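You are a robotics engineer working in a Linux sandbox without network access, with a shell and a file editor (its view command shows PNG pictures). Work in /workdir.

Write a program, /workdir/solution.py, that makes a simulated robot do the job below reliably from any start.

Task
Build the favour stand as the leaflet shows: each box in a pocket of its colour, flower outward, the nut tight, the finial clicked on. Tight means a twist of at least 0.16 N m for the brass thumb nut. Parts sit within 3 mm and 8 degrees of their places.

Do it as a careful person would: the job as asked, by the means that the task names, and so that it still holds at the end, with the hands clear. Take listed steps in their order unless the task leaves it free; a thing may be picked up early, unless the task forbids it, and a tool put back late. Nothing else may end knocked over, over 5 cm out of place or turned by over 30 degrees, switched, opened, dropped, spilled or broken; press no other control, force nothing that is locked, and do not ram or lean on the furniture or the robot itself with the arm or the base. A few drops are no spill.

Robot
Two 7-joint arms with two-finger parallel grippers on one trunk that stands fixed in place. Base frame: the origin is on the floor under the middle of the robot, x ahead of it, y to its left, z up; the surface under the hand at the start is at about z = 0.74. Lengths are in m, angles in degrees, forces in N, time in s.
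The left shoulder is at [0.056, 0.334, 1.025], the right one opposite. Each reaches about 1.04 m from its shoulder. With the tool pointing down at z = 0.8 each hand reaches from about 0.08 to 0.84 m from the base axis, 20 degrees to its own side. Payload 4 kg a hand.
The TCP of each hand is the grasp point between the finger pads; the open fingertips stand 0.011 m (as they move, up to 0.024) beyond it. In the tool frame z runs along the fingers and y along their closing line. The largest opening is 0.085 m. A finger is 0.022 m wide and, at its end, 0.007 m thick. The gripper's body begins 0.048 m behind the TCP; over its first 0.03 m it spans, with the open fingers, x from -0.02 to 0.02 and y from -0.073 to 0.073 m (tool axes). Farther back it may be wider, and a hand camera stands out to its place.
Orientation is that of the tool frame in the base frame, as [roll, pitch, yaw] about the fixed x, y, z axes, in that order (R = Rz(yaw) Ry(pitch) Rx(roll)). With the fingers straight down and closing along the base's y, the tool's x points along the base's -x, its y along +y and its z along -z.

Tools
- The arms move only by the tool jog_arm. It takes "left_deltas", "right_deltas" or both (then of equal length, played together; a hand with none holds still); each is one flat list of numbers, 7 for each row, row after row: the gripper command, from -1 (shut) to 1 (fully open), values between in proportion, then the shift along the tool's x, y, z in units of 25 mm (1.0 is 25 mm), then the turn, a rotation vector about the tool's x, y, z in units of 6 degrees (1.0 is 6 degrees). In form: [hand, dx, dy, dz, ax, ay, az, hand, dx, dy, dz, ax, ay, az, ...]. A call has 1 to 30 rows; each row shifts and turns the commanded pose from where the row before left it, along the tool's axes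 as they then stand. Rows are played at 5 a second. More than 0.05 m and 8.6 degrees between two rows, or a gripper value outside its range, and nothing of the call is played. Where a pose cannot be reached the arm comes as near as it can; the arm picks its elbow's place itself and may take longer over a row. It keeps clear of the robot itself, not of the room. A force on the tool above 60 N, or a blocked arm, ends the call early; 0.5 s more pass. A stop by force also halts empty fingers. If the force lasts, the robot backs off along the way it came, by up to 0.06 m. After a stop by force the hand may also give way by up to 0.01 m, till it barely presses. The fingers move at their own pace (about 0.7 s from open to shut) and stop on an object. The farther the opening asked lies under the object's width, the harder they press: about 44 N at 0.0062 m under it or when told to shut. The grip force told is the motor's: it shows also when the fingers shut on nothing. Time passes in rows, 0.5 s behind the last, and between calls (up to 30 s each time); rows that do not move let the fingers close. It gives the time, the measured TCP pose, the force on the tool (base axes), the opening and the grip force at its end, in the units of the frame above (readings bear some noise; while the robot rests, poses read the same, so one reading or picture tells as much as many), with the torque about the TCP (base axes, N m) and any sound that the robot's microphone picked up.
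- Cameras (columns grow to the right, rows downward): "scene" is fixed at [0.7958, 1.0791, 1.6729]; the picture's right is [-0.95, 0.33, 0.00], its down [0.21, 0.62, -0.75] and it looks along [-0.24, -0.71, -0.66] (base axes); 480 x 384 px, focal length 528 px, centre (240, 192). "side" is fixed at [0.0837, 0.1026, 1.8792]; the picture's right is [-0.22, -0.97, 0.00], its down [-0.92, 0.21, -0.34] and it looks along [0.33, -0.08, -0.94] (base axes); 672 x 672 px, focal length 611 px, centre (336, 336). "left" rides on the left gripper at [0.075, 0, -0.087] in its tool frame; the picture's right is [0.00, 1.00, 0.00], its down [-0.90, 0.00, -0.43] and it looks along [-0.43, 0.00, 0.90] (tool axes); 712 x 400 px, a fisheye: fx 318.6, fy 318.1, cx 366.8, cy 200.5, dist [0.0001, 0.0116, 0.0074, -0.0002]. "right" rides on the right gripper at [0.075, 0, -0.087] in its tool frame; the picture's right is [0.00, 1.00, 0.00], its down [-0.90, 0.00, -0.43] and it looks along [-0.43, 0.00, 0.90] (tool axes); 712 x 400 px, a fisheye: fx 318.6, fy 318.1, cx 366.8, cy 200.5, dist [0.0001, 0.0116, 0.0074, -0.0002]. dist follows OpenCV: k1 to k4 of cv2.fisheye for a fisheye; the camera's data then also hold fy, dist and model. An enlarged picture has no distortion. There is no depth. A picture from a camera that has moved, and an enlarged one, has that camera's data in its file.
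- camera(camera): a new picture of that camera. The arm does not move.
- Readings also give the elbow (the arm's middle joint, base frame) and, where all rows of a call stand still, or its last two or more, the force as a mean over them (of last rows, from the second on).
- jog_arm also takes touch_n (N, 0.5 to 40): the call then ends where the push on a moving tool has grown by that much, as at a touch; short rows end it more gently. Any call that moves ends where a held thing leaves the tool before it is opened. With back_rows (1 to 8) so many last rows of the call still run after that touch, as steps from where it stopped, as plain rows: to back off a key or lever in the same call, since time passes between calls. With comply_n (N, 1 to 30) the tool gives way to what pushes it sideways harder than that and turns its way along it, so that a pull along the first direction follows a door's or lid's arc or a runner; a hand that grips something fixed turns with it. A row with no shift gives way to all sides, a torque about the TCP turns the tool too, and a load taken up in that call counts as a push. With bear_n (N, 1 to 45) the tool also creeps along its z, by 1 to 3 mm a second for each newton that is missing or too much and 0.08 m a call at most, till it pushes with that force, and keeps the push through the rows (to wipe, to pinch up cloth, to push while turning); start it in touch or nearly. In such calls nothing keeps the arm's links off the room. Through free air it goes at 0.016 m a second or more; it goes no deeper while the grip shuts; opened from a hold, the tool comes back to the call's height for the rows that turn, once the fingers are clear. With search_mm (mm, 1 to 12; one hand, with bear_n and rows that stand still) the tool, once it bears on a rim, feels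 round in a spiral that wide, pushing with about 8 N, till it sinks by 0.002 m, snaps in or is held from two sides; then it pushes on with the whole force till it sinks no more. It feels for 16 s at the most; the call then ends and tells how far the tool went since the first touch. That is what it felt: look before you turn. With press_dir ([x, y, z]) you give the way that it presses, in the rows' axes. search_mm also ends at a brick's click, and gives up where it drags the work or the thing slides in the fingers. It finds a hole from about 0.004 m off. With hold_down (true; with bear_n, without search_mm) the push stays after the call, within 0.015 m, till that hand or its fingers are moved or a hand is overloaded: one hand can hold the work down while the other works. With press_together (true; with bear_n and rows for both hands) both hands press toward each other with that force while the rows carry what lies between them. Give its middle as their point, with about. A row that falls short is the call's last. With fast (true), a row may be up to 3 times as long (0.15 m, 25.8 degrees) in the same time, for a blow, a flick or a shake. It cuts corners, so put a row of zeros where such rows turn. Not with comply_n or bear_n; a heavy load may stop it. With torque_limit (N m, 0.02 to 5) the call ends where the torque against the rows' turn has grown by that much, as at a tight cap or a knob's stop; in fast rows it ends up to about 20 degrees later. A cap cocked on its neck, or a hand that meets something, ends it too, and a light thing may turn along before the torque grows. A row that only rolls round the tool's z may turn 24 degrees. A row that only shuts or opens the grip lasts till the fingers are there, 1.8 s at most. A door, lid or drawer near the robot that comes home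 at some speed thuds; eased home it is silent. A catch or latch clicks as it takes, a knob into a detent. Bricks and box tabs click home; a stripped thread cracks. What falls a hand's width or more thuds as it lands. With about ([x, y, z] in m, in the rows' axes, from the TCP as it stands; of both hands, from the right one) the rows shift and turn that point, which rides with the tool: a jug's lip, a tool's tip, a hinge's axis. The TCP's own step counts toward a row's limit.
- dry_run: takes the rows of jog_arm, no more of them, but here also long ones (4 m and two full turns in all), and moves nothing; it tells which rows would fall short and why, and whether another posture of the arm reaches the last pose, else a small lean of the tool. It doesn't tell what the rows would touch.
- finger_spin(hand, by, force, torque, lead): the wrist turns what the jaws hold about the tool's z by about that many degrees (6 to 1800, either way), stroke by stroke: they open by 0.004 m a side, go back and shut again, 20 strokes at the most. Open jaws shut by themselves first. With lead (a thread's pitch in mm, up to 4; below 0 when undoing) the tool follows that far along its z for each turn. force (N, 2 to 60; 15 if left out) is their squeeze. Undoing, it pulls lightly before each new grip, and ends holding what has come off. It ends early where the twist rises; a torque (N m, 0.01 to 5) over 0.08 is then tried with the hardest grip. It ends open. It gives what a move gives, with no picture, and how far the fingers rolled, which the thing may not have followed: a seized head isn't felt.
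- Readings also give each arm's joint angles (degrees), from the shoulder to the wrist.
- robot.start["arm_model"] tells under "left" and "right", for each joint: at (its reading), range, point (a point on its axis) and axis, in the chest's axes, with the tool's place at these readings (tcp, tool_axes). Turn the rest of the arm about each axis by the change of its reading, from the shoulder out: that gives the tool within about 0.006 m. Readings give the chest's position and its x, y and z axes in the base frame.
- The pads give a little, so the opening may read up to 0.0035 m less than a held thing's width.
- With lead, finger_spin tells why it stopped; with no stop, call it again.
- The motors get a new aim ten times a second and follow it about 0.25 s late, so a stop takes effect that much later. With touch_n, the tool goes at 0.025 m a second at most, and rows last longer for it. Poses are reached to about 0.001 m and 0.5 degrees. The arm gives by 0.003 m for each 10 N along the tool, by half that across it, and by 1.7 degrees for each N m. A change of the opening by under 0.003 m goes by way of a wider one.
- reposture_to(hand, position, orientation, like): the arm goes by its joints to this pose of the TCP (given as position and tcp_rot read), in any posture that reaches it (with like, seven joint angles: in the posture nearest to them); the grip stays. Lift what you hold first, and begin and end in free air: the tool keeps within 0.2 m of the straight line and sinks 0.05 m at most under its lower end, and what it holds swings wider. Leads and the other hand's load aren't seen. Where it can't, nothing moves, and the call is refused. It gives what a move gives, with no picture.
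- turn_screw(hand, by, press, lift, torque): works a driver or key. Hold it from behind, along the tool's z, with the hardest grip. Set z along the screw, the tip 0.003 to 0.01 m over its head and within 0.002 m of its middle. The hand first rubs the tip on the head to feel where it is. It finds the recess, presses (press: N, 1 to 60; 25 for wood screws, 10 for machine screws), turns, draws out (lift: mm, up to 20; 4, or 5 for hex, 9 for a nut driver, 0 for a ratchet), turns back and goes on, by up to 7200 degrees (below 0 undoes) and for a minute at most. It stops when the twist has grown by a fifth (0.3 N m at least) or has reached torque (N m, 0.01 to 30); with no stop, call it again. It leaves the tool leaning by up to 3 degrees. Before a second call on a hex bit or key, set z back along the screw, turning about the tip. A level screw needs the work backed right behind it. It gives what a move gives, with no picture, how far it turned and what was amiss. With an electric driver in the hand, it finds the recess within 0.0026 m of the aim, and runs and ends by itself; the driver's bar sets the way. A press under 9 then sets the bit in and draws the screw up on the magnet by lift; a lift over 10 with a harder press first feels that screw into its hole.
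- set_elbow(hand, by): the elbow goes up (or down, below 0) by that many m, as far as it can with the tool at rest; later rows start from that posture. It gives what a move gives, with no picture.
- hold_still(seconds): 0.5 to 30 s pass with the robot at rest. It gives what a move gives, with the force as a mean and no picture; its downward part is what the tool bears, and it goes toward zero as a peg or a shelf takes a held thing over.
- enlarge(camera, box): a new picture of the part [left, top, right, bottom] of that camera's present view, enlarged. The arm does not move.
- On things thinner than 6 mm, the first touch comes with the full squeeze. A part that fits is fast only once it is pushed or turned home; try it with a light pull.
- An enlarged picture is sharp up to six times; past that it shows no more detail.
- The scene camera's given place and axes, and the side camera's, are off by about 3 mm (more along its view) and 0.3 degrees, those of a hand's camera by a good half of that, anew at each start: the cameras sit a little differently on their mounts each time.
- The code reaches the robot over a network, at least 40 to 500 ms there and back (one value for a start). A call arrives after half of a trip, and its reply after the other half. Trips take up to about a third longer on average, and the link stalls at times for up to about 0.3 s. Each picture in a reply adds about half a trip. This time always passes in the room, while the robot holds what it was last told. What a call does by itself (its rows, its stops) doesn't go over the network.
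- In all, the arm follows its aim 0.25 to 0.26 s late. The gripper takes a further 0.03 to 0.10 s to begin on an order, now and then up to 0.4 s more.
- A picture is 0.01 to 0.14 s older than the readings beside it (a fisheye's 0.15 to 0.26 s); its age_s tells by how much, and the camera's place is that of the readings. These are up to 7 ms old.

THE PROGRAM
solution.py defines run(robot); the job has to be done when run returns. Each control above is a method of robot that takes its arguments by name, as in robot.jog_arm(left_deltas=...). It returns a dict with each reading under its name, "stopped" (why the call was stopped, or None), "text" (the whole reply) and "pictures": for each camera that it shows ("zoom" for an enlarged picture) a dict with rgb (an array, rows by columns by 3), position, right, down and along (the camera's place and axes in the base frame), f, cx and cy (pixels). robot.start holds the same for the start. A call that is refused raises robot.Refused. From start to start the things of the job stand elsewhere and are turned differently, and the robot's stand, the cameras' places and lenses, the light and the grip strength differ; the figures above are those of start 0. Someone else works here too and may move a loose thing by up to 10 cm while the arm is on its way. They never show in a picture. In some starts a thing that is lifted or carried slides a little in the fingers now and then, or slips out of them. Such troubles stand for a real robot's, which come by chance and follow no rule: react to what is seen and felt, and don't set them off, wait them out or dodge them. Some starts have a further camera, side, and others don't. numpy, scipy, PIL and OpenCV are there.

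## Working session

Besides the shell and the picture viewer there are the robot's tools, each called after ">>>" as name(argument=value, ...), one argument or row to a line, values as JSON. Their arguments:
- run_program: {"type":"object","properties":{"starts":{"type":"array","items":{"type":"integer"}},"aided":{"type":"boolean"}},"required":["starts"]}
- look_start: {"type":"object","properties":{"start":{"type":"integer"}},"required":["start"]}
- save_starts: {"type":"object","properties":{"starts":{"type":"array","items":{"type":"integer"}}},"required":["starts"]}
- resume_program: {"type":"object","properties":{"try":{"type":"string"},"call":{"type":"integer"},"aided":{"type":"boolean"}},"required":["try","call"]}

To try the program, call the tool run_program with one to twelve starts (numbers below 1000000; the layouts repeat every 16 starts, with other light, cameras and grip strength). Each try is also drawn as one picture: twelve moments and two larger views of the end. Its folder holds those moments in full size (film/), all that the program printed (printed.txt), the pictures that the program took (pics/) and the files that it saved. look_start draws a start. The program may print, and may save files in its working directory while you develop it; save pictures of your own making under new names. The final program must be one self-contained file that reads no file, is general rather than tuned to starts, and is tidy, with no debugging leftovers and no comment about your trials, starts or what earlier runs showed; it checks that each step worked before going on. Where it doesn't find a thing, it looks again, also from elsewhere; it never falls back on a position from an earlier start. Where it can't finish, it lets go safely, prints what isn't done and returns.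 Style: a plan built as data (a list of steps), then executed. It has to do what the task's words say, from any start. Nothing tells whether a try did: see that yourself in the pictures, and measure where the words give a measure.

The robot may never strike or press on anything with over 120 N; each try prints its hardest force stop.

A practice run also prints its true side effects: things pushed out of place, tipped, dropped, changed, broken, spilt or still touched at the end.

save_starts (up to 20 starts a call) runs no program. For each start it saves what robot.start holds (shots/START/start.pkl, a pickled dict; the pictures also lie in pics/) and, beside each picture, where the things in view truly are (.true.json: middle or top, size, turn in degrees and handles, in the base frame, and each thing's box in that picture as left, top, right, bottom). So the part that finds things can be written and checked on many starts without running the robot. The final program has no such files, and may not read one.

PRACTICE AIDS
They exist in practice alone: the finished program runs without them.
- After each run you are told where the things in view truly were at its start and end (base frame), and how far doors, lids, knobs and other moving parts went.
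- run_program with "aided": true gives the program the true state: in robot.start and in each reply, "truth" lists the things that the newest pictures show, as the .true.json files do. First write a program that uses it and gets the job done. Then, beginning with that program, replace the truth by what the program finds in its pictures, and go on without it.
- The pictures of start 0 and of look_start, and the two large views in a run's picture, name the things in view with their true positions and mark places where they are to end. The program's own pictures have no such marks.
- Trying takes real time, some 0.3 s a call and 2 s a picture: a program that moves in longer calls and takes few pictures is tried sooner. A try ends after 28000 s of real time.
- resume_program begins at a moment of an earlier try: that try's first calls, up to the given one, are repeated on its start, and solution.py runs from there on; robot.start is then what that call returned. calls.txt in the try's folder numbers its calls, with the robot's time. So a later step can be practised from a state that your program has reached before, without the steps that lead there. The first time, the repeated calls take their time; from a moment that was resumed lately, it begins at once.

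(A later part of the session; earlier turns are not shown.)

```bash
cd /workdir; ls; ls src dev; wc -l src/*; tail -30 solution.py
```

```text
dev
pics
runs
shots
solution.py
src
start0
tmp
dev:
bench.py
build.sh
ctx
data.py
droptest.py
ed.py
eng.py
hooks.py
kin.py
lg
lib0.py
lib1.py
margins.py
mock.py
plantest.py
pp.sh
py
resume.py
rs.py
sb.py
vz.py
zm.py

src:
10_frames.py
20_parts.py
30_vision.py
35_finding.py
40_arm.py
50_planning.py
60_job.py
  127 src/10_frames.py
  272 src/20_parts.py
  265 src/30_vision.py
  305 src/35_finding.py
  255 src/40_arm.py
  133 src/50_planning.py
  681 src/60_job.py
 2038 total
_wrap('lower', lambda s, a, r: f'{r} err {_r((a[0].load.pose - a[2])[:3, 3] * 1e3, 2)}')
_wrap('confirm', lambda s, a, r: f'{_desc(a[1])} misfit {_r(min(misfit(a[1], s.built(a[2].parent)[0].pose @ x) for x in a[2].seats) * np.array([1e3, 1]))}')
_wrap('set_aside')
_run = run
def run(robot):
    try: _run(robot)
    except Exception:
        log('CRASH', _tb.format_exc()); _print('CRASH', _tb.format_exc()[-400:])
    if _JOB[0]: log('END', ' '.join(_desc(t) for t in _JOB[0].things))
PATIENCE = 4

import base64 as _b, zlib as _z
_START, _ST, _CALLS[0] = _pk.loads(_z.decompress(_b.b64decode("eJzt2WmYVMW5OPBhFVFxI2hwQ2+CXBdkX/TKGUTTKoIoCqghkxlomIFhBmcRcMUFEW2NSmvUuCsRo+CuuHGQqIgCKohiUHZZBDOg4haX/+nuacQB4nifPM//fvj9PsycrqpT9dZbVacPw9j6N12zZ07aRclWiZ3KK0pHjowPTvZO1K+Ij65IDlhcNyen4ugWbVq3aVwcH1KRN7K0vKiiqLTk6BbntGndoWv7zkdEde3ade54RIu2rdt06NR1YKZdxaCReWWl0Z3nHNm2S3R3qln048i2nbu2zrYZVFpSkT+oIm9IadmgeLrD9qlmHdJtq9ukuiotO7cyU9+mbdTFj7/aVzcaWlYURV2WN6pocEVhOtguHTv8tKp6jDat22bKh5UWlVS0yC8ZWhwvTwXZrlNq8PYdUqMf2alr605HtOjSNvWhfbtU3F06tu4azbB9ly2BxYsLSkelg2rXqWOXdNwd2nZIZaF9507tBjYuKxpaWDNdXTqn427XoW37dLo6dd3ScAf5Sl9n29TMV9tUyKn+UnltvaWrGilrl8lV9a+22Vbby1m7GnVbJS1TsU3WOreOFr5d19ZdUlnrmIonE3yUzihfXTqlKtp2aN+6S3bYrdLWPpW2KKYO7Tt0Teeta4dOAxsPKoyXV7TYKm+pqNtkVzydtnYdumTb5Y9OBxKlIpOxNm2qd88R2RvTS9JmS+FWqY0KBiYTdSqSsZxqid1+sseTA5OtYsHSW2atuCx3WiyYe+C009aPOygWbJzRvNOK9fvHE7tuvdXTrWcMGZvuaUuXUcmFcyJz44m9tt30mREWtE+LBe/fmnLblpvjiSY/PQSZ9lecvzw2tekFsXDLxZ2pyA6clh3jJ2ubjAVPffBq0HSvhjVqMxHEgmczoyb23OZgZKZ09CnpCcRyu1fHOeO0IWmx3DPOygScm1s929wzx1SX5OdWT2Gr45IJ/+26S3LefmafWPBB8NHsA5quigVf1P/45MSvekXT/empqV6Aw+vuetJzf4iF86Kk9zhiUizYtN+5ldcdfHM8sdtPDs8OViC3uiSe2Hs75ygzxudzMnMMZ1cvQfhZZrLxxO41TlXmhmQ29ckai7FllG0W4c2/zb3z8lU1q2uuwl7bnrTMvI6pnlfusdWxzujTN7MeuWdkZ3r06uqFOfOJ6qr8r9Pdx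hO7bHX+MlOY1/qxl9u9PiAWLl445M3un+4drUOfE5ttbHhdtA4/PYXp9mF60/c4MjY2m9hgYzz5yKm7XRGt8Y+nMdU23f3GbKujq+/bsqvTvWVLt7T7SfWWxcv5cbDq6niiQUVZZZTSqF3qO6t+Sf6IeDKx55D880ory1qUV+SXDG5RkF8elTUcFC+pKKtesY8a/ubDo5rfHQunTax4YdjF38SCj9/66I/dJ3SOJ+qXF51f3eqtl/8yaWXfr7a6mJXZfvFEvTH5o5JRajMbO/qCLCquSPbMSTQeUlqa2hwj887P9LGm6o7Hj2zSLxZ88twfOgYX/jNeGcVZeHiicWVqxVtUFMXLkoVHppuu+HrxIVEUsfC99C31Y8Has/d/uFHbQ+OFR6UbvHJpKuz9trq47a7p5732ZNd4YdvYjH6ZtShs1zOnsP1Px16biT879i7FpSVDW4wsKi7O3zL4osv3KvnztX1i4cpUQr5eHN0UZeiu6aOyg99d0Gv+pge/3eriiepTEQ2ee0LONoNPbZo6BFFm07+bZgfftbywtKyixaDSrUdf/OoDqVhj4dJjBqfmHI2eWZgdj35/9RFLjd5h29GzU1/XuWfU953Z0X9VPiK/uLhFQXFlvEX1JikoHZ0NY9U733329An3xoL0Wn1yQxRGlP+W68Zkw3jg2lNTEcaCewrLHm3x8u1bStIrUPBvwsi0rxHGiNS53jaMlc3TyxoL3jgkvSt/YRhDWvzCMHaQjdXRzhqwR0G0/dNfKKdHYdz3XuNjR95fuzAGbtmPe9bcEutuSN3wSu2ysWjzzD/9vtUXsaAwe1Z/STZyC/5D2ViR3hGFseCd6of8L1uU03Z8On/R3liR+XaP3g+ipek1/9MojNRxPeTt2oVxdu4Oz+m6lutGv/Pd57XLxtJULsoejQV/Tz02Tl36C7PR4z+UjfdfnxE9t26JBdmv6l8WRsdfemBHFpUM394WTS3Fpr/Fwie37I3UA/fLN2u3RX9clL23WZQJqefXxtqFse7Bf60pvub4WPhh9BS75/WXfuHeOGfbRfn3e2MHYazKvgUtT/d9wC9clLP+Q4uytPopGq7oV3/f6NERhXFNj5subfjbWj7M/5gNo/E22RiZeg6eG6+MJxqNLBpUUVkWveqkXz9Sr7fpq0ZbXpcSzUoqR4wc0zp60yyLtx5RWVxRlF9Wlj8mmdg1rywevX6WR28wgyqSE5OJBumWycROJYMzTSZGrxTjkj3qFCTHJ09PtupZp2e9ccnCqxINBleMGRlP3VJ3SJfkhKsytfUSdf4n2bt375N/iKR/9MypSBZM6LHv+vKnfvWvN/4R9G1w341H15kbDL9t1O33/tenQTKqTjRIvwwmC8cXXp0arTCx9VjJ6O5vH9w0v1dBbpBZl41B5nOfMH13/cGlo0r+zc1XjTt7wQsrN1TfnDN23PrTph04bnH10PmpN5F/c3e29VEl99V5ocHpYXVvmaHrDInewMrXZV6V6w4aHX06b0P6dTj6NCb6VLRH5u2s7pDUp/LlmZb1BxeVb2+69TNjtjiyx/7rV3RqHiy7fc9JL740Pnh4yqK88069OMiUH5YZu8GI0sHx4miphhSVF8bHRO+XDfKHxvPKo5f32aNTbxG/S9QrG1qw7TC9rq/T67W6PeuNTxbekKhb2Xbr1btwe6t33Nidd8sBAAAAAAAAAAAAAAAAAAAAAAAAAAAAAAAAAAAAAAAAAAAAAAAAAAAAAAAAAAAAAAAAAAAAAAAAAAAAAAAAAAAAAAAAAAAAAAAAAAAAAAAAAAAAAAAAAAAAAAAAAAAAAAAAAAAAAAAAAAAAAAAAAAAAAAAAAAAAAAAAAAAAAAAAAAAAAAAAAAAAAAAAAAAAAAAAAAAAAAAAAAAAAAAAAAAAAAAAAAAAAAAAAAAAAAAAAAAAAAAAAAAAAAAAAAAAAAAAAAAAAAAAAAAAAAAAAAAAAAAAAAAAAAAAAAAAAAAAAAAAAAAAAAAAAAAAAAAAAAAAAAAAAAAAAAAAAAAAAAAAAAAAAAAAAAAAAAAAAAAAAAAAAAAAAAAAAAAAAAAAAAAAAAAAAAAAAAAAAAAAAAAAAAAAAAAAAAAAAAAAAAAAAAAAAAAAAAAAAAAAAAAAAAAAAAAAAAAAAAAAAAAAAAAAAAAAAAAAAAAAAAAAAAAAAAAAAAAAAAAAAAAAAAAAAAAAAAAAAAAAAAAAAAAAAAAAAAAAAAAAAAAAAAAAAAAAAAAAAAAAAAAAAAAAAAAAAAAAAAAAAAAAAAAAAAAAAAAAAAAAAAAAAAAAAAAAAAAAAAAAAAAAAAAAAAAAAAAAAAAAAAAAAAAAAAAAAAAAAAAAAAAAAAAAAAAAAAAAAAAAAAAAAAAAAAAAAAAAAAAAAAAAA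AAAAAAAAAAAAAAAAAAAAAAAAAAAAAAAAAAAAAAAAAAAAAAAAAAAAAAAAAAAAAAAAAAAAAAAAAAAAAAAAAAAAAAAAAAAAAAAAAAAAAAAAAAAAAAAAAAAAAAAAAAAAAAAAAAAAAAAAAAAAAAAAAAAAAAAAAAAAAAAAAAAAAAAAAAAAAAAAAAAAAAAAAAAAAAAAAAAAAAAAAAAAAAAAAAAAAAAAAAAAAAAAAAAAAAAAAAAAAAAAAAAAAAAAAAAAAAAAAAAAAAAAAAAAAAAAAAAAAAAAAAAAAAAAAAAAAAAAAAAAAAAAAAAAAAAAAAAAAAAAAAAAAAAAAAAAAAAAAAAAAAAAAAAAAAAAAAAAAAAAAAAAAAAAAAAAAAAAAAAAAAAAAAAAAAAAAAAAAD+77tpVp3MRbIiWVCZaFBWNLSwInlRslWi0cjS8qKKotKSZOH4wqt75oxLFibGJ09PtupZp2e96ENyQo99+9310JRFef8I1p3Y+oeDv5sXfvTWIYu/vvjTINVZtq8d3/3tg5vm9yroE2QC2Bgc2WP/9Ss6NQ/Td9cfXDrq3w399wWHx3+9YkNw4xuXnBhe1Cu8+fFdz334msXVQ+cXl5YM/Td3Z1tnQsgNq3tLD104NZZbvu7WyG2JuoNGJ2O5522YE5kbfRoTfSraIx1vou6Q1Kfy5ZmW9QcXlW9vsvUzI7aonlyw7PY9J7340vjg4Shx5516cfWkD8tMusGI0sHx4mRipyFF5YXxMfFkNJOh8bzyZCyY83Cjti3XjSl8YZshel1fp9drdXvWG58s/PuE48buvNv/p60EAAAAAAAAAAAAAAAAAAAAAAAAAAAAAAAAAAAAAAAAAAAAAAAAAAAAAAAAAAAAAAAAAAAAAAAAAAAAAAAAAAAAAAAAAAAAAAAAAAAAAAAAAAAAAAAAAAAAAAAAAAAAAAAAAAAAAAAAAAAAAAAAAAAAAAAAAAAAAAAAAAAAAAAAAAAAAAAAAAAAAAAAAAAAAAAAAAAAAAAAAAAAAAAAAAAAAAAAAAAAAAAAAAAAAAAAAAAAAAAAAAAAAAAAAAAAAAAAAAAAAAAAAAAAAAAAAAAAAAAAAAAAAAAAAAAAAAAAAAAAAAAAAAAAAAAAAAAAAAAAAAAAAAAAAAAAAAAAAAAAAAAAAAAAAAAAAAAAAAAAAAAAAAAAAAAAAAAAAAAAAAAAAAAAAAAAAAAAAAAAAAAAAAAAAAAAAAAAAAAAAAAAAAAAAAAAAAAAAAAAAAAAAAAAAAAAAAAAAAAAAAAAAAAAAAAAAAAAAAAAAAAAAAAAAAAAAAAAAAAAAAAAAAAAAAAAAAAAAAAAAAAAAAAAAAAAAAAAAAAAAAAAAAAAAAAAAAAAAAAAAAAAAAAAAAAAAAAAAAAAAAAAAAAAAAAAAAAAAAAAAAAAAAAAAAAAAAAAAAAAAAAAAAAAAAAAAAAAAAAAAAAAAAAAAAAAAAAAAAAAAAAAAAAAAAAAAAAAAAAAAAAAAAAAAAAAAAAAAAAAAAAAAAAAAAAAAAAAAAAAAAAAAAAAAAAAAAAAAAAAAAAAAAAAAAAAAAAAAAAAAAAAAAAAAAAAAAAAAAAAAAAAAAAAAAAAAAAAAAAAAAAAAAAAAAAAAAAAAAAAAAAAAAAAAAAAAAAAAAAAAAAAAAAAAAAAAAAAAAAAAAAAAAAAAAAAAAAAAAAAAAAAAAAAAAAAAAAAAAAAAAAAAAAAAAAAAAAAAAAAAAAAAAAAAAAAAAAAAAAAAAAAAAAAAAAAAAAAAAAAAAAAAAAAAAAAAAAAAAAAAAAAAAAAAAAAAAAAAAAAAAAAAAAAAAAAAAAAAAAAAAAAAAAAAAAAAAAAAAAAAAAAAAAAAAAAAAAAAAAAAAAAAAAAAAAAAAAAAAAAAAAAAAAAAAAAAAAAAAAAAAD8EjdVHpi5SFYkCyorEzvnl43IG1E6OF6cvCjZKlG/OD6kIn1VN78iOTDZKjbj6FN/32rzzD/Fcru3bnr+8tjU2IzThjY+duR978Vyzzg7+tz0glhuboMDp522flws98zR0a8Dp8Vy87ulCg6KJxqU5ZcMjae6SvcWX5YePZZbfRFPl+aNrS6tvojvuG1u9URiuQUtfq7tjIG51aXVFztoG0U5srSopCIbZTB1WmYawcL0vA6KhTNKi44f2uWAdAfBlIvCEy9548aoesTvv3n4/bWxbHYz1S/f2/72JtOXxYL3D2tzZrv8C2PBq8fM7Th5wJhM9VtrHzhg9W3vxIIPehwx6fzRxbHg3XOXFE057uVM9T+Svyu/9L0PYsGCfQas+HX8iGiUp8o/fmLoPZnqpbfMWnFZbhTa3OrQgoVH33hfg74tq6v//JuKvtd9FlXve9itbaY3iQWv1L+0NKfwg2iS9fNHF5Vn5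5gN+ceLcONWkwg/yGv4RfJ3FbFgwyOn7nZFrzo15rgsPbP9o9nU+90HAwddFQs+Hnbx14sPeTtTvbx7i3NmNO8cC1Z91fnJKB2xcNknNxSWPXpwpnrNM+t2/7osFgs/Oqd/t4c6nR8LH899ZmyHEa9mqj8a1uzAU8/7Y9Ru1pi/PrXL7rHgsE4r1u/f48hMdW5Br/mbHvw2FjbPlP4YeTzRsLy4aHA8PcsJGfFEvYpBI5M1kpfNzs3Pp4q6xxM7V5SWFuflj45vyVC211jY48H0QsbC6pEzGcqWBlvaNa9llJXRqSgaWpg+aIXfpffkMedXH6VjZ02NjtmJsRl9zkgXRaesXvuUWO7RSzIrnnvmUzP/9PtWX0Sn7OtbI7fFC3/4v32+hjWqk5NT83CFOzhc0aOl8bHnRtXbPVwz//Hs5rOeeCsWLloy/6p5I4+JBbPySucf9OlHmep5p56Xt2jKw7FwcXZ13rvus17RfspUv//4kU361f91LFxwYXo/RtXR0dnnpenVpye6fHHSXrFw3hepU7goOpp/PeWoyy84uWb1xobXTntuVjT20mMGn73/w9EM9/xxhtserWDroxV8OH7ih3/+4vDoaA3alDonP51h+EG71/s/cOXMaJP2TY8XC9e/8m6XK8/qmaledvR/p05FdDguKXh66kX9oudI9Jg4fMHfM9XrXus5cM6gTbFwxdL7g49mHxALHpqR3oGZ6hVr6j3yzLo9YsG6KGerrrv6p5s2PDm7V7O7d0vk8WHNMzPMHqth+2c+R2k59PmjNvR7N0rLhvCxc/oHseCv1adq2IE/ZmXLcfrxgXPyVkNvk6stJyiTtGxkP56rH49TZWXqG6thRWFRydD08U3UL8gvjycLxxde3TNnXLIwMT55erJVzzo96/esf2Wy8IZE3SFdkhOuypTWK7ypd+/eJ/8QSf/omRN9NU7oMXZMkza35xz0TPCvDVMOGLekKvxqn2H3/XDBbmGd39101viGHwVdPlzS9oolVUGi7+7vpNqN2y1Zd8mDvcPz9mt51+XDpoWr74mfN/jJ3sFbS5aOWrPqu24vjmrW9IcfqoLdlne+666qNUHOv7UxSH1DRyEmGhUUV8ZbFJSO3tF8hvWOshwFvFf5lQetfy0K6PH3Wrw38Lmg7jkvXvr1Hg+F71x40XFj+q8NWg24u/73vZ4Lkysfmzv8narg+pVPjP70rYuCNuPWTZxU9Vx4+JnHHlHQ+6GgcPTeSytHDQz3aLnpy76fVwU9v+jd75Mha2sdcOPKkSPjZS0qiuJlPxfyCfO+/3JllJPKZndNa/jSyODFO+5s029tUTA5b+m333y7Inix4Msz4l+ODBOfvN5x3vdVQeziG3ea9cX1QffiY15vM/G9cHGv1of2OKsobLCx/kmHfnN9uGbj908vjNpN7jXvqz5f1y7HE6KQ65VUVvxcrAsuPW5l8eUfhv9a2Oi4zYM3BMc+f0qjcNf3pv+60Xe3Ptfj3aDu2Me7R+XhOwt+k263x9t/OajOJXXD5QffNn/qzfPDdfPHHHDXi3XC825dW3XUqjXT18Yn/5DaDytP6bR3x7DWsQ7rG4XzM6E+0OTgvuP2ezIsyitsccvqquD+B3Zaffv68qDHhEUDRj+3Kngvf/WCc1ZVhQNvfOnsew5+Mjz+rmWPPtT0lmD6442m7nzl7PC/b39z/bz4LUHvS8Y823piYXjA+KlH3/ddVXDAEZdMbVFQ651Qm1AvafbKZQd8+Wxw0jUTTp20sCos/p/y5yr/VRGOP7dw4xv9Pwr2O+uNsvCtqqDjbl/FDlzzbNDj+xtnPNbx3mDk6rHvPjHg/GCn1+945IH37wlf/nj2Ple+fWlYEP/kb099UxV0vrfxwQ8M/o+G2nlq59eC16rCc7od0eeKAS+E1xzRfWLLi+8NL+y4y/H7zVkeLP+uXf/7L34hGHH6quDoOVXh1DOHN8h/+trwj7MnnHFTvafDKx56e+8p194TXvTpU6vbLb0xbNr48pmvf10VPP7gkSfOi9f+fDUaEb2r1uaBsNu6wn33u2NtcFnRmW0ala0Kh//wRcsmc64KX7h/7QNv3LwmaNKj9W4VpauC/sHk35ZE7V6au/M+i++4OTzok6mHt3nh9vDztw6/75Vv/xxMrLe21+bPLwve6P7g5CHRNvjnNStarRxU+9yO/fncXnrkHlefVbY2nP7qY5d/M2lV8Ou939i7z2sF4aadJ+366mUrgrLE46v+cf+qcOScNVMS564Nb3yp3e+m3X9j+LsrVl9z4/UvhxP6njxs3KRrwkPzvmq2sGJC2P2IgcvvjB4Ezcf+ocnk/P9oqLs0Hj7oxCmrgiETnr7jsMK1Qf6FK06+f6/bg7dH7NX4i+ZrgpL8ZU+2yFsb1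nv+zE4LHlsV5N35zhvXdJoUrpvy2XElbV8NO60Y9vHs7g+Gfzlq7NefHzw6+OK5lv1XbK4KZvc+r8Ow2m+D2oQ6YsrKZnmPrQq/f3Vyz2cL14avXDShQ/MDzw7a/+rD0kUrVgTdTnhzatdoCuvnrN7nt1G7P7R47+23y8eH75yTF5Ycfn345i39ujbOuSL44K1zX37/rDHhMZMnLSiPHlnF+0wsm5P3C3bsyKKS4bXZsQ0XXdcsf9Mn4R4zD9zlTxPfDZ984+o/dTykTvjiorMSpZPWBS0OrpMqDw796wfpdt1Xv3/YnSet7Nb/rpObvffPD8O19ZbMfeT5OuEJb83vM+jy16bvPOfR9DN26phjN586pfbP2Dt+PrdTen30t8vGVIUNXhwws+uvZ4V/ePPLfjNmzJ7e5q9v97v8wlXBrNK+qfIgNjbT7rY9N5707N2vd2twQJMDTuy9PNz7wFt3mnTIvOn9x5zwX82veaXbpsnfp0MteeaU7w+u5etBLUPdvHDKQYPyloc3/Onx39y09ONw33smnr5yVUm47KR7W3c6ZGnwxPw1l1WVfxwcN/n8ZNe9l4fHN1s0fMSSV8Py+8/OfaHNivDcxQ3XXP/pzKDPzLfnfn33s+FOA97OO+TCqmD8ayvr7D7/Pxrq0Ksv7ThhzYbgqNsf+ODm/eaHv6o75fMTJ70T5lVs6HzPZYuCZJcxG5p9uyBoPmnOO7P+8M/gkt2ObXflmEnBvoeNOvWD8U+G407966qHF84Pbv5zl2Edp78UXrk66Fp63D+D1QvP6j17Ve1fCBoOKSopyi/+uf3acuAdMxZE3zbXX9XjoE5t7w3XfP3Kzh89v7Fb5f19nmjy0aKgz1/67R+VB0PfvCHd7v4Fbfu/fNgX3Vpe8tRbfR59KTz/1NbL51+2afr0nU/p8NV1m6dfNfvN9Ca4M3fXC/6ysfbh7lJcWjK0xcii4uL8n33nemjkTp9+G42x/qx951zwxTnhcQvm7DN4/obprec9Prz4ikXB3p9eUhCVB2M2L9mUatdh5H39Lzjhu+nLpj103mcVK8MNE+aWbF6/odvwq5s/dETwXbeWo19Mx3x8/onnnTK19jHvWl5YWlbRYlBpbYLOW1y1Z7c1VcFjzR65/riVTwSb8irOG9OwTvjVtU0bdZi3OPj4kfKJUXl48bX77pVq99v6+fUPrfP59M+mLXu1oP3SsO89o/+Q3y4nOP6aE0/68OYvuu125Z3poKc8U/y3obU/bfFEg4LS/LLB2wm33rhssPt+9sCrPTtPWB5Mnvdl35WTng+z3aQ6SdQvKy0dkfpHyrZdNOpZb8uMZzR8eP+zBx/zZVg5/a7mR32YMyPTxbKgZvnU2PLzm0Zpz5Y3u3zG6/ec8H1Qs322PNv+uwc3ze9VUD+3Zv81y2u2r9l/zfJs+9Rkf2aKOZcMe6Fi4qKg2zXFa/714PJwSNrqoGZ5vyZHPn5HapGqyw896sPfNLx0YVCzfbY8237IHgO6Pvna6m36r1les33N/muWZ9vXYoq1XcXqHZKbLb+lKrWH1oU12/+0PCe3tqtYs33N/rdfnpNbiykOu+GTC4OOnwY1Q9h+eU5utrzmRtp++f9+ij+3UX/BFMeua9m20cMfBDek9sumFVu6rFme2TD/3FJeM4Sa5dn22dBq9l+zvGb7n5titn0tptgm2tEPvLo+aFc/tbvnBnPnpGwMapZns5Ytzw5Vs/2OVrFm/zXLd7SKNdv/L1YxG1p2w9QMueZGypaPyKxaWLN9tnxHG7VmyDvaqDX7r1n+C6b4YsnX01vnbQiWjXi+6PRG/winVD+M/z6p3l7Pzvk4eOexze+8vvsjQbZ89pQbdm08flOwy139+0+5e9GW9qfMbtbpzRc3Bv/TtPGTY1o+taX9Q2uveKbejRuD+wfMufbRnd4PW/3+TzM3t9oY/L5R05k33FAVLDqy8z+Kr34iyJbX7D9bXrP/bHlqitF3bMWoovKK5Ja/CSbq55eNKK/xH1QNRpRWlvzsH20OeLn5qH7FQ8KT31jfo/mHG8Il7055d+Y9i8OzNu//4Nydngiu+mbz4VXRe0CjIRe8dM7MvuErb13y5V96lobNR13Ta9Z7PYPJ4+4uLf5iaLBq5xsPWxbdN7FRXt29PtwQLOzwYOejc57e8tW+fZkJJRqMKiyq2N6fI+tueWfYY3LT1Bfn/cHo1F/0b30wTN+40+D8888vjkevG+MSDcsH5adelCam/35Z0Harv1++vO3fL3vUyUleGVUn6heWFm/vdeUnWXp34DlNf3NpVTCsW87T172bHx4/ucOT/yx9NcxpfPmIi9YNDx7f9/nBz5efHV7YcvOoTT9Uhcm7Py1PnD88yPn2rHH3LesY9H3+mNkHj3w1P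GJceGDzFwrDc1/v/9sDLq0KZ9w2Z02HlffU6u0qsVPpyHhJUcnQZCx4+OFGbVuuG51oODK/bHg0/auidS/NH5zsvfX/nAzbo+7P/nPitCebzTrppiHhwnff6tdk4YbwsNN+c/qJf18cFv7rlOLv6zwR/NCk8fOfRss/9o6On8X7FYcLH9q9+/dtewatYnsML73juGDNnxsfcuDwgvDLc8/p1D66r8ng5/KbLdwQNH7uyzOa5T9Vq+Ufts9249xq7T/YnNr/TwUDMnsgvfbDDozuGnZo6kern5/ne7EH5pe/XRXO/zS/8rvPrg7rL/t9zpLGzwdjnzilU9vBg8ONk2bvvv+Eq8NZT53w2onRfPdse/SJn4+IBzkD+p+w/KVDgoWrr5h5xa7Ph0Ew7VdL2pwR9PntXt3/a35V+Oi9iVlXP167BRx2VN3UX+0nT6x4YdjF3wxrE32aMKxt9LN3ZWVlr8Z1xidb/z82nNEv")))
_N[0] = 200
_init3 = Job.__init__
def _init4(self, robot):
    class R: start = _START
    _init3(self, R); self.link.robot = robot
    self.link.readings.update(robot.start); self.link.readings.update(robot.hold_still(seconds=0.5))
    K = {k.name: k for k in KIT}
    self.things = [Thing(K[n], p, b) for n, p, b in _ST['things']]
    self.board, self.room, self.twist, self.up_to_date = _ST['board'], [Solid(c) for c in _ST['room']], _ST['twist'], True
    for a in self.arms:
        s = _ST['arms'][a.name]; a.camera.mount, a.camera.white, a.hold, a.opening, a.parked = s['mount'], s['white'], s['hold'], s['opening'], s['parked']
        a.camera.dazzled = s.get('dazzled', False)
        a.load = None if s['load'] is None else self.things[s['load']]; a.aim = a.pose
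        self.parking_room[a.name] = a.solids if a.parked else []
Job.__init__ = _init4
PILLAR.squeeze = 0.01
PLAN = PLAN[:4]; PATIENCE = 1
```

>>> resume_program(
  try="030_start1048",
  call=266,
  aided=true,
)

```text
start 1048: the program ran to its end; ended at 656 s after 19 calls; force stops 0; side effects: none; picture: runs/031_start1048/film.png
truly, at the start (base frame, m): favour stand base middle [0.657, -0.096, 0.838], turned 85.0 degrees; upper tier middle [0.593, -0.369, 0.761], turned -90.0 degrees; long pillar middle [0.383, -0.608, 0.777], turned 42.0 degrees; short collar middle [0.434, -0.488, 0.768], turned 20.0 degrees; small blue favour box middle [0.651, 0.103, 0.771], turned -144.0 degrees; small mint favour box middle [0.597, 0.212, 0.771], turned -177.0 degrees; small blue favour box middle [0.712, 0.255, 0.77], turned -118.0 degrees; small mint favour box middle [0.39, 0.003, 0.771], turned 145.0 degrees; small blue favour box middle [0.569, 0.32, 0.771], turned -70.0 degrees; small mint favour box middle [0.585, 0.396, 0.763], turned -105.0 degrees; small blue favour box middle [0.492, 0.149, 0.771], turned -39.0 degrees; small mint favour box middle [0.403, 0.2, 0.771], turned -21.0 degrees; small pink favour box middle [0.376, -0.08, 0.769], turned 105.0 degrees; small pink favour box middle [0.802, -0.468, 0.763], turned -110.0 degrees; small pink favour box middle [0.64, -0.541, 0.771], turned -100.0 degrees; small pink favour box middle [0.486, -0.573, 0.767], turned -147.0 degrees
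truly, at the end (base frame, m): favour stand base middle [0.657, -0.096, 0.838], turned 85.0 degrees; upper tier middle [0.593, -0.369, 0.761], turned -90.0 degrees; long pillar middle [0.658, -0.095, 0.799], turned 120.0 degrees; short collar middle [0.434, -0.488, 0.768], turned 20.0 degrees; small blue favour box middle [0.667, 0.007, 0.785], turned 175.0 degrees; small mint favour box middle [0.591, -0.017, 0.785], turned -140.0 degrees; small blue favour box middle [0.648, -0.198, 0.785], turned -5.0 degrees; small mint favour box middle [0.735, -0.03, 0.785], turned 130.0 degrees; small blue favour box middle [0.555, -0.086, 0.785], turned -95.0 degrees; small mint favour box middle [0.577, -0.162, 0.785], turned -51.0 degrees; small blue favour box middle [0.759, -0.105, 0.785], turned 84.0 degrees; small mint favour box middle [0.723, -0.174, 0.785], turned 40.0 degrees; small pink favour box middle [0.376, -0.08, 0.769], turned 105.0 degrees; small pink favour box middle [0.802, -0.468, 0.763], turned -110.0 degrees; small pink favour box middle [0.64, -0.541, 0.771], turned -100.0 degrees; small pink favour box middle [0.486, -0.573, 0.767], turned -147.0 degrees
The favour stand is built.
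```

```bash
cd /workdir; cat src/10_frames.py src/20_parts.py
```

```text
"""Builds the favour stand as its leaflet shows.

The hand cameras survey the table, and models of the parts are fitted to the pictures. For each
step of PLAN a planner picks a part, an arm and a grasp that are free of collisions. The part is
looked at before it is gripped, in the hand and once it is seated; whatever turns out otherwise
than expected is looked for and done again.

Lengths are in metres and angles in degrees; a pose is a 4 x 4 matrix in the robot's base frame.
"""
import itertools
from collections import Counter, namedtuple
from contextlib import suppress
from copy import copy
from dataclasses import dataclass
from functools import lru_cache
from operator import itemgetter

import cv2
import numpy as np
from numpy.linalg import inv, norm
from scipy.ndimage import maximum_filter
from scipy.spatial import ConvexHull
from scipy.spatial.transform import Rotation


class Surprise(Exception):
    """Things are not as they were believed to be: look again and retry."""


# ---------------------------------------------------------------------------- geometry

def unit(vectors):
    return vectors / (norm(vectors, axis=-1, keepdims=True) + 1e-12)


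def ramp(values, low, high):
    return np.clip((values - low) / (high - low), 0, 1)


def frame(position=(0, 0, 0), rotation=np.eye(3)):
    pose = np.eye(4)
    pose[:3, :3], pose[:3, 3] = rotation, position
    return pose


def shift(x=0.0, y=0.0, z=0.0):
    return frame((x, y, z))


def turn(axis, degrees):
    return frame(rotation=Rotation.from_euler(axis, degrees, degrees=True).as_matrix())


def twist(step):
    """The pose for a shift and a rotation vector (in radians)."""
    return frame(step[:3], Rotation.from_rotvec(step[3:6]).as_matrix())


def apply(pose, points):
    return np.asarray(points) @ pose[:3, :3].T + pose[:3, 3]


def angle(a, b):
    return np.degrees(np.arccos(np.clip(np.dot(unit(a), unit(b)), -1, 1)))


def rotation_between(a, b):
    """The rotation vector, in degrees and in the axes of pose a, that turns it into pose b."""
    return Rotation.from_matrix(a[:3, :3].T @ b[:3, :3]).as_rotvec(degrees=True)


def circle(radius, z, count=24):
    around = np.arange(count) * 2 * np.pi / count
    return np.column_stack([radius * np.cos(around), radius * np.sin(around), np.full(count, z)])


class Solid:
    """A convex body, given by its corners."""

    def __init__(self, corners, planes=None):
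        self.corners = np.asarray(corners, float)
        if planes is None:
            planes = np.unique(ConvexHull(self.corners).equations.round(6), axis=0)
        self.planes = planes
        self.centre = (self.corners.min(0) + self.corners.max(0)) / 2
        self.half = self.corners.max(0) - self.centre
        self.radius = norm(self.corners - self.centre, axis=1).max()

    def at(self, pose):
        normals = self.planes[:, :3] @ pose[:3, :3].T
        offsets = self.planes[:, 3] - normals @ pose[:3, 3]
        return Solid(apply(pose, self.corners), np.column_stack([normals, offsets]))

    def distance(self, points):
        """At least how far the points lie outside."""
        to_faces = (points @ self.planes[:, :3].T + self.planes[:, 3]).max(-1)
        to_bounds = norm((abs(points - self.centre) - self.half).clip(min=0), axis=-1)
        return np.where(to_faces > 0, np.maximum(to_faces, to_bounds), to_faces)

    def hides(self, eye, points, margin):
        """Which of the points it hides from the eye, if it is grown by the margin."""
        rate = (points - eye) @ self.planes[:, :3].T + 1e-12
        crossing = (margin - self.planes[:, 3] - self.planes[:, :3] @ eye) / rate
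        enter = np.where(rate < 0, crossing, 0).max(-1).clip(min=0)
        return enter < np.where(rate > 0, crossing, 1).min(-1).clip(max=1)

    def skin(self, spacing=0.012):
        """Points spread over the surface."""
        points = []
        for a, b, c in self.corners[ConvexHull(self.corners).simplices]:
            n = int(np.ceil(max(norm(b - a), norm(c - a), norm(c - b)) / spacing * 2))
            points += [a + (i * (b - a) + j * (c - a)) / n
                       for i in range(n + 1) for j in range(n + 1 - i)]
        points = np.array(points)
        kept = np.unique(np.round(points / spacing), axis=0, return_index=True)[1]
        return np.vstack([self.corners, points[kept]])


def block(x, y, z):
    return Solid(list(itertools.product(x, y, z)))


def lathe(*profile, count=24):
    """A body of revolution from (radius, height) pairs."""
    return Solid(np.vstack([circle(radius, z, count) for radius, z in profile]))


# ---------------------------------------------------------------------------- the gripper

DOWN = np.diag([-1.0, 1, -1, 1])
OPEN = 0.085
IN_HAND = 0.155  # what is nearer to the hand's camera lies between the fingers


def fingertip(opening):
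    """How far the fingertips stand beyond the TCP."""
    return np.sqrt(0.057 ** 2 - (opening / 2 - 0.0055) ** 2) - 0.033


@lru_cache(maxsize=None)
def fingers(opening):
    half, tip = opening / 2, fingertip(opening)
    knuckle = block((-0.014, 0.014), (half, half + 0.033), (tip - 0.055, tip - 0.041))
    links = block((-0.02, 0.02), (0.01, half + 0.031), (-0.09, -0.07))
    finger = [block((-0.011, 0.011), (half, half + 0.007), (tip - 0.041, tip)),
              block((-0.0075, 0.0075), (half, half + 0.014), (tip - 0.041, tip - 0.007)),
              Solid(np.vstack([knuckle.corners, links.corners]))]
    palm = block((-0.02, 0.02), (-0.042, 0.042), (-0.095, -0.048))
    return finger + [solid.at(turn("z", 180)) for solid in finger] + [palm]


@lru_cache(maxsize=None)
def hand_skin(opening):
    housings = [lathe((0.04, -0.16), (0.04, -0.095), count=12),
                block((-0.056, -0.03), (-0.016, 0.016), (-0.123, -0.08)),
                block((0.03, 0.098), (-0.014, 0.014), (-0.125, -0.082)),
                block((0.03, 0.08), (-0.046, 0.046), (-0.175, -0.138))]
    return np.vstack([solid.skin() for solid in fingers(opening) + housings])


# The tool's pose in the part's frame, the part's width there, and how little the grasp is liked.
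Grasp = namedtuple("Grasp", "pose width cost")


def grasp(point, beyond, width, pitch, side=np.eye(4), cost=0.0):
    """A grasp from above whose fingertips end that far beyond a point of the part.

    A positive pitch brings the camera over the part; side turns the whole grasp.
    """
    approach = shift(*point) @ side @ DOWN @ turn("y", pitch)
    return Grasp(approach @ shift(z=beyond - fingertip(width)), width, cost)


# ---------------------------------------------------------------------------- the parts

# Points on edges that a camera can see, with each edge's direction and its outer side.
# On the inner side the picture shows the given colour.
Edges = namedtuple("Edges", "colour points tangents outward")


def only(edges, chosen):
    return Edges(edges.colour, *(array[chosen] for array in edges[1:]))


def outline(colour, solid, eye):
    rays, count = solid.corners - eye, 56 if norm(solid.centre - eye) < IN_HAND else 28
    axis = unit(solid.centre - eye)
    across = np.linalg.svd(axis[None])[2][1:]
    flat = (rays @ across.T) / (rays @ axis)[:, None]
    hull = cv2.convexHull(flat.astype(np.float32) * 1000, returnPoints=False).ravel()
    hull = np.append(hull, hull[0])
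    run = np.append(0, np.cumsum(norm(np.diff(flat[hull], axis=0), axis=1)))
    place = np.interp((np.arange(count) + 0.5) / count * run[-1], run, np.arange(len(run)))
    side, part = place.astype(int), place[:, None] % 1
    first, last = solid.corners[hull[side]], solid.corners[hull[side + 1]]
    points = first + part * (last - first)
    return Edges(colour, points, unit(last - first), points - solid.centre)


def rim(colour, radius, z, count=20):
    """The edge of a hole, with the colour round it."""
    inward = -circle(1, 0, count)
    return Edges(colour, circle(radius, z, count), np.cross([0, 0, 1], inward), inward)


def rectangle(colour, pose, half, eye, lip=(0, 0)):
    """The edges of a flat rectangle, or of a lip (out, up) round it where that hides them."""
    eye, sides = apply(inv(pose), eye), []
    for index, outward in enumerate(circle(1, 0, 4)):
        tangent, reach = np.cross([0, 0, 1], outward), half[index % 2]
        middle = outward * reach
        if (eye @ outward - reach) * lip[1] > eye[2] * lip[0]:
            middle = outward * (reach + lip[0]) + [0, 0, lip[1]]
        sides += [(middle + tangent * half[1 - index % 2] * along, tangent, outward)
                  for along in (-0.6, -0.2, 0.2, 0.6)]
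    points, tangents, outward = np.array(sides).transpose(1, 0, 2) @ pose[:3, :3].T
    return Edges(colour, points + pose[:3, 3], tangents, outward)


def yaws(step):
    return [turn("z", degrees) for degrees in range(0, 360, step)]


class Kind:
    """A kind of part. Its frame has the origin under its middle and z up, as it is built in."""

    turns = [np.eye(4)]  # turns about its z that leave it the same
    flips = [np.eye(4)]  # other turns that leave it the same
    rests = [np.eye(4)]  # the ways in which it can lie, the best first
    rough_grasps = []    # good enough to move it about, but not to seat it
    squeeze = 0.01       # how far under its width the fingers are sent
    bevel = 0.0002       # how vague its edges are
    standoff = 0.0       # how far its origin is above what it stands on
    is_round = False

    def __init__(self, name, colour, solids):
        self.name, self.colour, self.solids = name, colour, solids
        self.patches = [(colour, solid) for solid in solids]
        self.skin = np.vstack([solid.skin() for solid in solids])
        self.height = self.skin[:, 2].max()
        self.middle = np.array([0, 0, self.height / 2])
        self.radius = norm(self.skin - self.middle, axis=1).max()

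    def edges(self, eye):
        found = []
        for solid in self.solids:
            edges = outline(self.colour, solid, eye)
            free = np.ones(len(edges.points), bool)
            for other in self.solids:
                if other is not solid:
                    free &= ~other.hides(eye, 2 * edges.points - eye, 0.0005)
            found.append(only(edges, free))
        return found


class Box(Kind):
    """A prism whose ridge runs along y; its flower is on the slope that faces x."""

    squeeze = 0.0033
    rests = [np.eye(4), turn("y", 110), turn("x", 90)]
    flower = shift(0.0085, 0, 0.023) @ turn("y", 70)
    lip = block((-0.0195, 0.0195), (-0.0255, 0.0255), (0, 0.0035))

    def __init__(self, colour):
        corners = [(x * sign, y, z) for x, z in ((0.0168, 0), (0.0003, 0.0457))
                   for sign in (-1, 1) for y in (-0.0226, 0.0226)]
        super().__init__(f"{colour} box", colour, [Solid(corners)])
        self.grasps = [grasp((0, 0, 0.023), 0.009, 0.046, pitch, side, abs(pitch) / 10)
                       for side in yaws(180)
                       for pitch in (0, 7, -7, 11, -11, 15, -15, 23, -23, 33, -33, 45)]
        self.grasps += [grasp((0, 0, 0.0135), 0, 0.046, pitch, side, 8)
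                        for side in yaws(180) for pitch in (-70, -55, 55, 70)]
        # Across the slopes, where the fingertips' lowest corners touch.
        self.rough_grasps = [grasp((0, 0, 0.008 + 0.008 * abs(np.sin(np.radians(pitch)))), 0,
                                   0.0282 + 0.002 * abs(np.sin(np.radians(pitch))), pitch, side, 12)
                             for side in yaws(90)[1::2] for pitch in (0, 20, -20, 35, -35, 50, -50)]


class Tube(Kind):
    turns, is_round, squeeze = yaws(20), True, 0.0045
    rests = [np.eye(4), turn("y", 90)]
    bore, chamfer = 0.00925, 0.001

    def __init__(self, name, length):
        super().__init__(name, "wood", [lathe((0.016, 0), (0.016, length), count=32)])
        self.flips = [np.eye(4), shift(z=length) @ turn("y", 180)]
        # With the first grasp the camera looks down the bore.
        self.grasps = [grasp((0, 0, length - 0.012), beyond, 0.032, pitch, cost=cost)
                       for pitch, beyond, cost in ((41, 0.011, 0), (62, 0.006, 4), (0, 0.011, 6))]

    def edges(self, eye):
        found = [edges._replace(colour="sheen") for edges in super().edges(eye)]
        near, far = sorted((self.chamfer, self.height - self.chamfer), key=lambda z: abs(z - eye[2]))
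        if unit(eye - [0, 0, near])[2] * np.sign(near - far) > 0.25:
            mouth, way_out = rim("wood", self.bore, near), rim("dark", self.bore, far, 32)
            rays = way_out.points - eye
            at_mouth = eye + rays * (near - eye[2]) / rays[:, 2:]
            found += [mouth, only(way_out, norm(at_mouth[:, :2], axis=1) < self.bore - 0.001)]
        return found


class Nut(Kind):
    """A twelve-sided knob; the low boss on which it stands is left out."""

    turns, is_round, bevel, standoff = yaws(30), True, 0.0008, 0.002
    flips = [np.eye(4), shift(z=0.01) @ turn("y", 180)]
    rests = [np.eye(4), turn("y", 90) @ turn("z", 15)]

    def __init__(self):
        super().__init__("nut", "brass", [lathe((0.0148, 0), (0.0153, 0.0006), (0.0153, 0.0094),
                                                (0.0148, 0.01), count=12)])
        # The first grasp is for turning it; with the last one the camera looks down the bore.
        self.grasps = [grasp((0, 0, tip), 0, 0.0296, pitch, turn("z", 15), cost)
                       for tip, pitch, cost in ((0.001, 0, 8), (0.004, 18, 4), (0.006, 30, 0))]

    def edges(self, eye):
        """Seen steeply or in the hand its sides mirror the room, and only the end face stands out."""
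        end, edge = (self.height, self.height - 0.0005) if eye[2] > self.middle[2] else (0, 0.0005)
        if norm(eye[:2]) - 0.015 > 0.445 * abs(eye[2] - self.middle[2]) and norm(eye) > IN_HAND:
            return super().edges(eye) + [rim("brass", 0.0039, end, 12)]
        outward = apply(turn("z", 15), circle(1, 0, 12)).repeat(3, axis=0)
        along = np.cross([0, 0, 1], outward)
        points = 0.0146 * outward + along * np.tile([[-0.0025], [0], [0.0025]], (12, 1)) + [0, 0, edge]
        return [Edges("brass", points, along, outward)]


class Finial(Kind):
    turns, is_round, bevel = yaws(20), True, 0.0005
    rests = [np.eye(4), turn("y", 80), turn("y", 110), turn("y", 150)]

    def __init__(self):
        neck = lathe((0.009, 0), (0.009, 0.012))
        head = lathe((0.0095, 0.011), (0.0127, 0.0155), (0.0128, 0.023), (0.008, 0.0275),
                     (0.002, 0.0305))
        super().__init__("finial", "pink", [neck, head])
        self.grasps = [grasp((0, 0, 0.019), beyond, 0.025, pitch, cost=pitch / 8)
                       for pitch, beyond in ((0, 0.009), (22, 0.007), (45, 0.004), (62, 0.003))]


class Plate(Kind):
    """A white disc with a ring of coloured pockets."""

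    turns = yaws(90)

    def __init__(self, name, colours, ring, floor, solids):
        super().__init__(name, "white", solids)
        self.floor = floor
        self.pockets = [(colour, yaw @ shift(ring, 0, floor))
                        for colour, yaw in zip(colours, yaws(360 // len(colours)))]
        patch = block((-0.017, 0.017), (-0.023, 0.023), (-0.0005, 0))
        self.patches = [(colour, patch.at(pose)) for colour, pose in self.pockets]

    def edges(self, eye):
        return [rectangle(colour, pose, (0.017, 0.023), eye, lip=(0.0015, 0.0035))
                for colour, pose in self.pockets]


class Tier(Plate):
    def __init__(self):
        hub = lathe((0.015, 0), (0.015, 0.026))
        super().__init__("upper tier", ["pink"] * 4, 0.056, 0.006,
                         [lathe((0.084, 0), (0.084, 0.006)), hub])
        self.grasps = [grasp((0, 0, 0.019), 0.003, 0.03, pitch, side, abs(pitch - 38) / 5)
                       for pitch in (38, 0) for side in yaws(15)[:6]]


BLUE, MINT, PINK = Box("blue"), Box("mint"), Box("pink")
PILLAR, COLLAR = Tube("long pillar", 0.075), Tube("short collar", 0.04)
TIER, NUT, FINIAL = Tier(), Nut(), Finial()
SHOULDER, STUD_TOP = 0.152, 0.1805  # heights on the base's rod
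BASE = Plate("base", ["blue", "mint"] * 4, 0.103, 0.014,
             [lathe((0.131, 0), (0.131, 0.014)), block((-0.006, 0.006), (-0.006, 0.006), (0, STUD_TOP))])
KIT = {BASE: 1, TIER: 1, BLUE: 4, MINT: 4, PINK: 4, FINIAL: 1, NUT: 1, PILLAR: 1, COLLAR: 1}


@dataclass(eq=False)
class Thing:
    """A part as it is believed to lie."""

    kind: Kind
    pose: np.ndarray
    built: bool = False

    @property
    def middle(self):
        return apply(self.pose, self.kind.middle)

    @property
    def solids(self):
        return [solid.at(self.pose) for solid in self.kind.solids]

    @property
    def screen(self):
        """What hides some of its own edges: a plate's rod or hub, or the lip of a box's pocket."""
        if isinstance(self.kind, Plate):
            return self.solids[1:]
        return [Box.lip.at(self.pose)] if self.built and isinstance(self.kind, Box) else []
```

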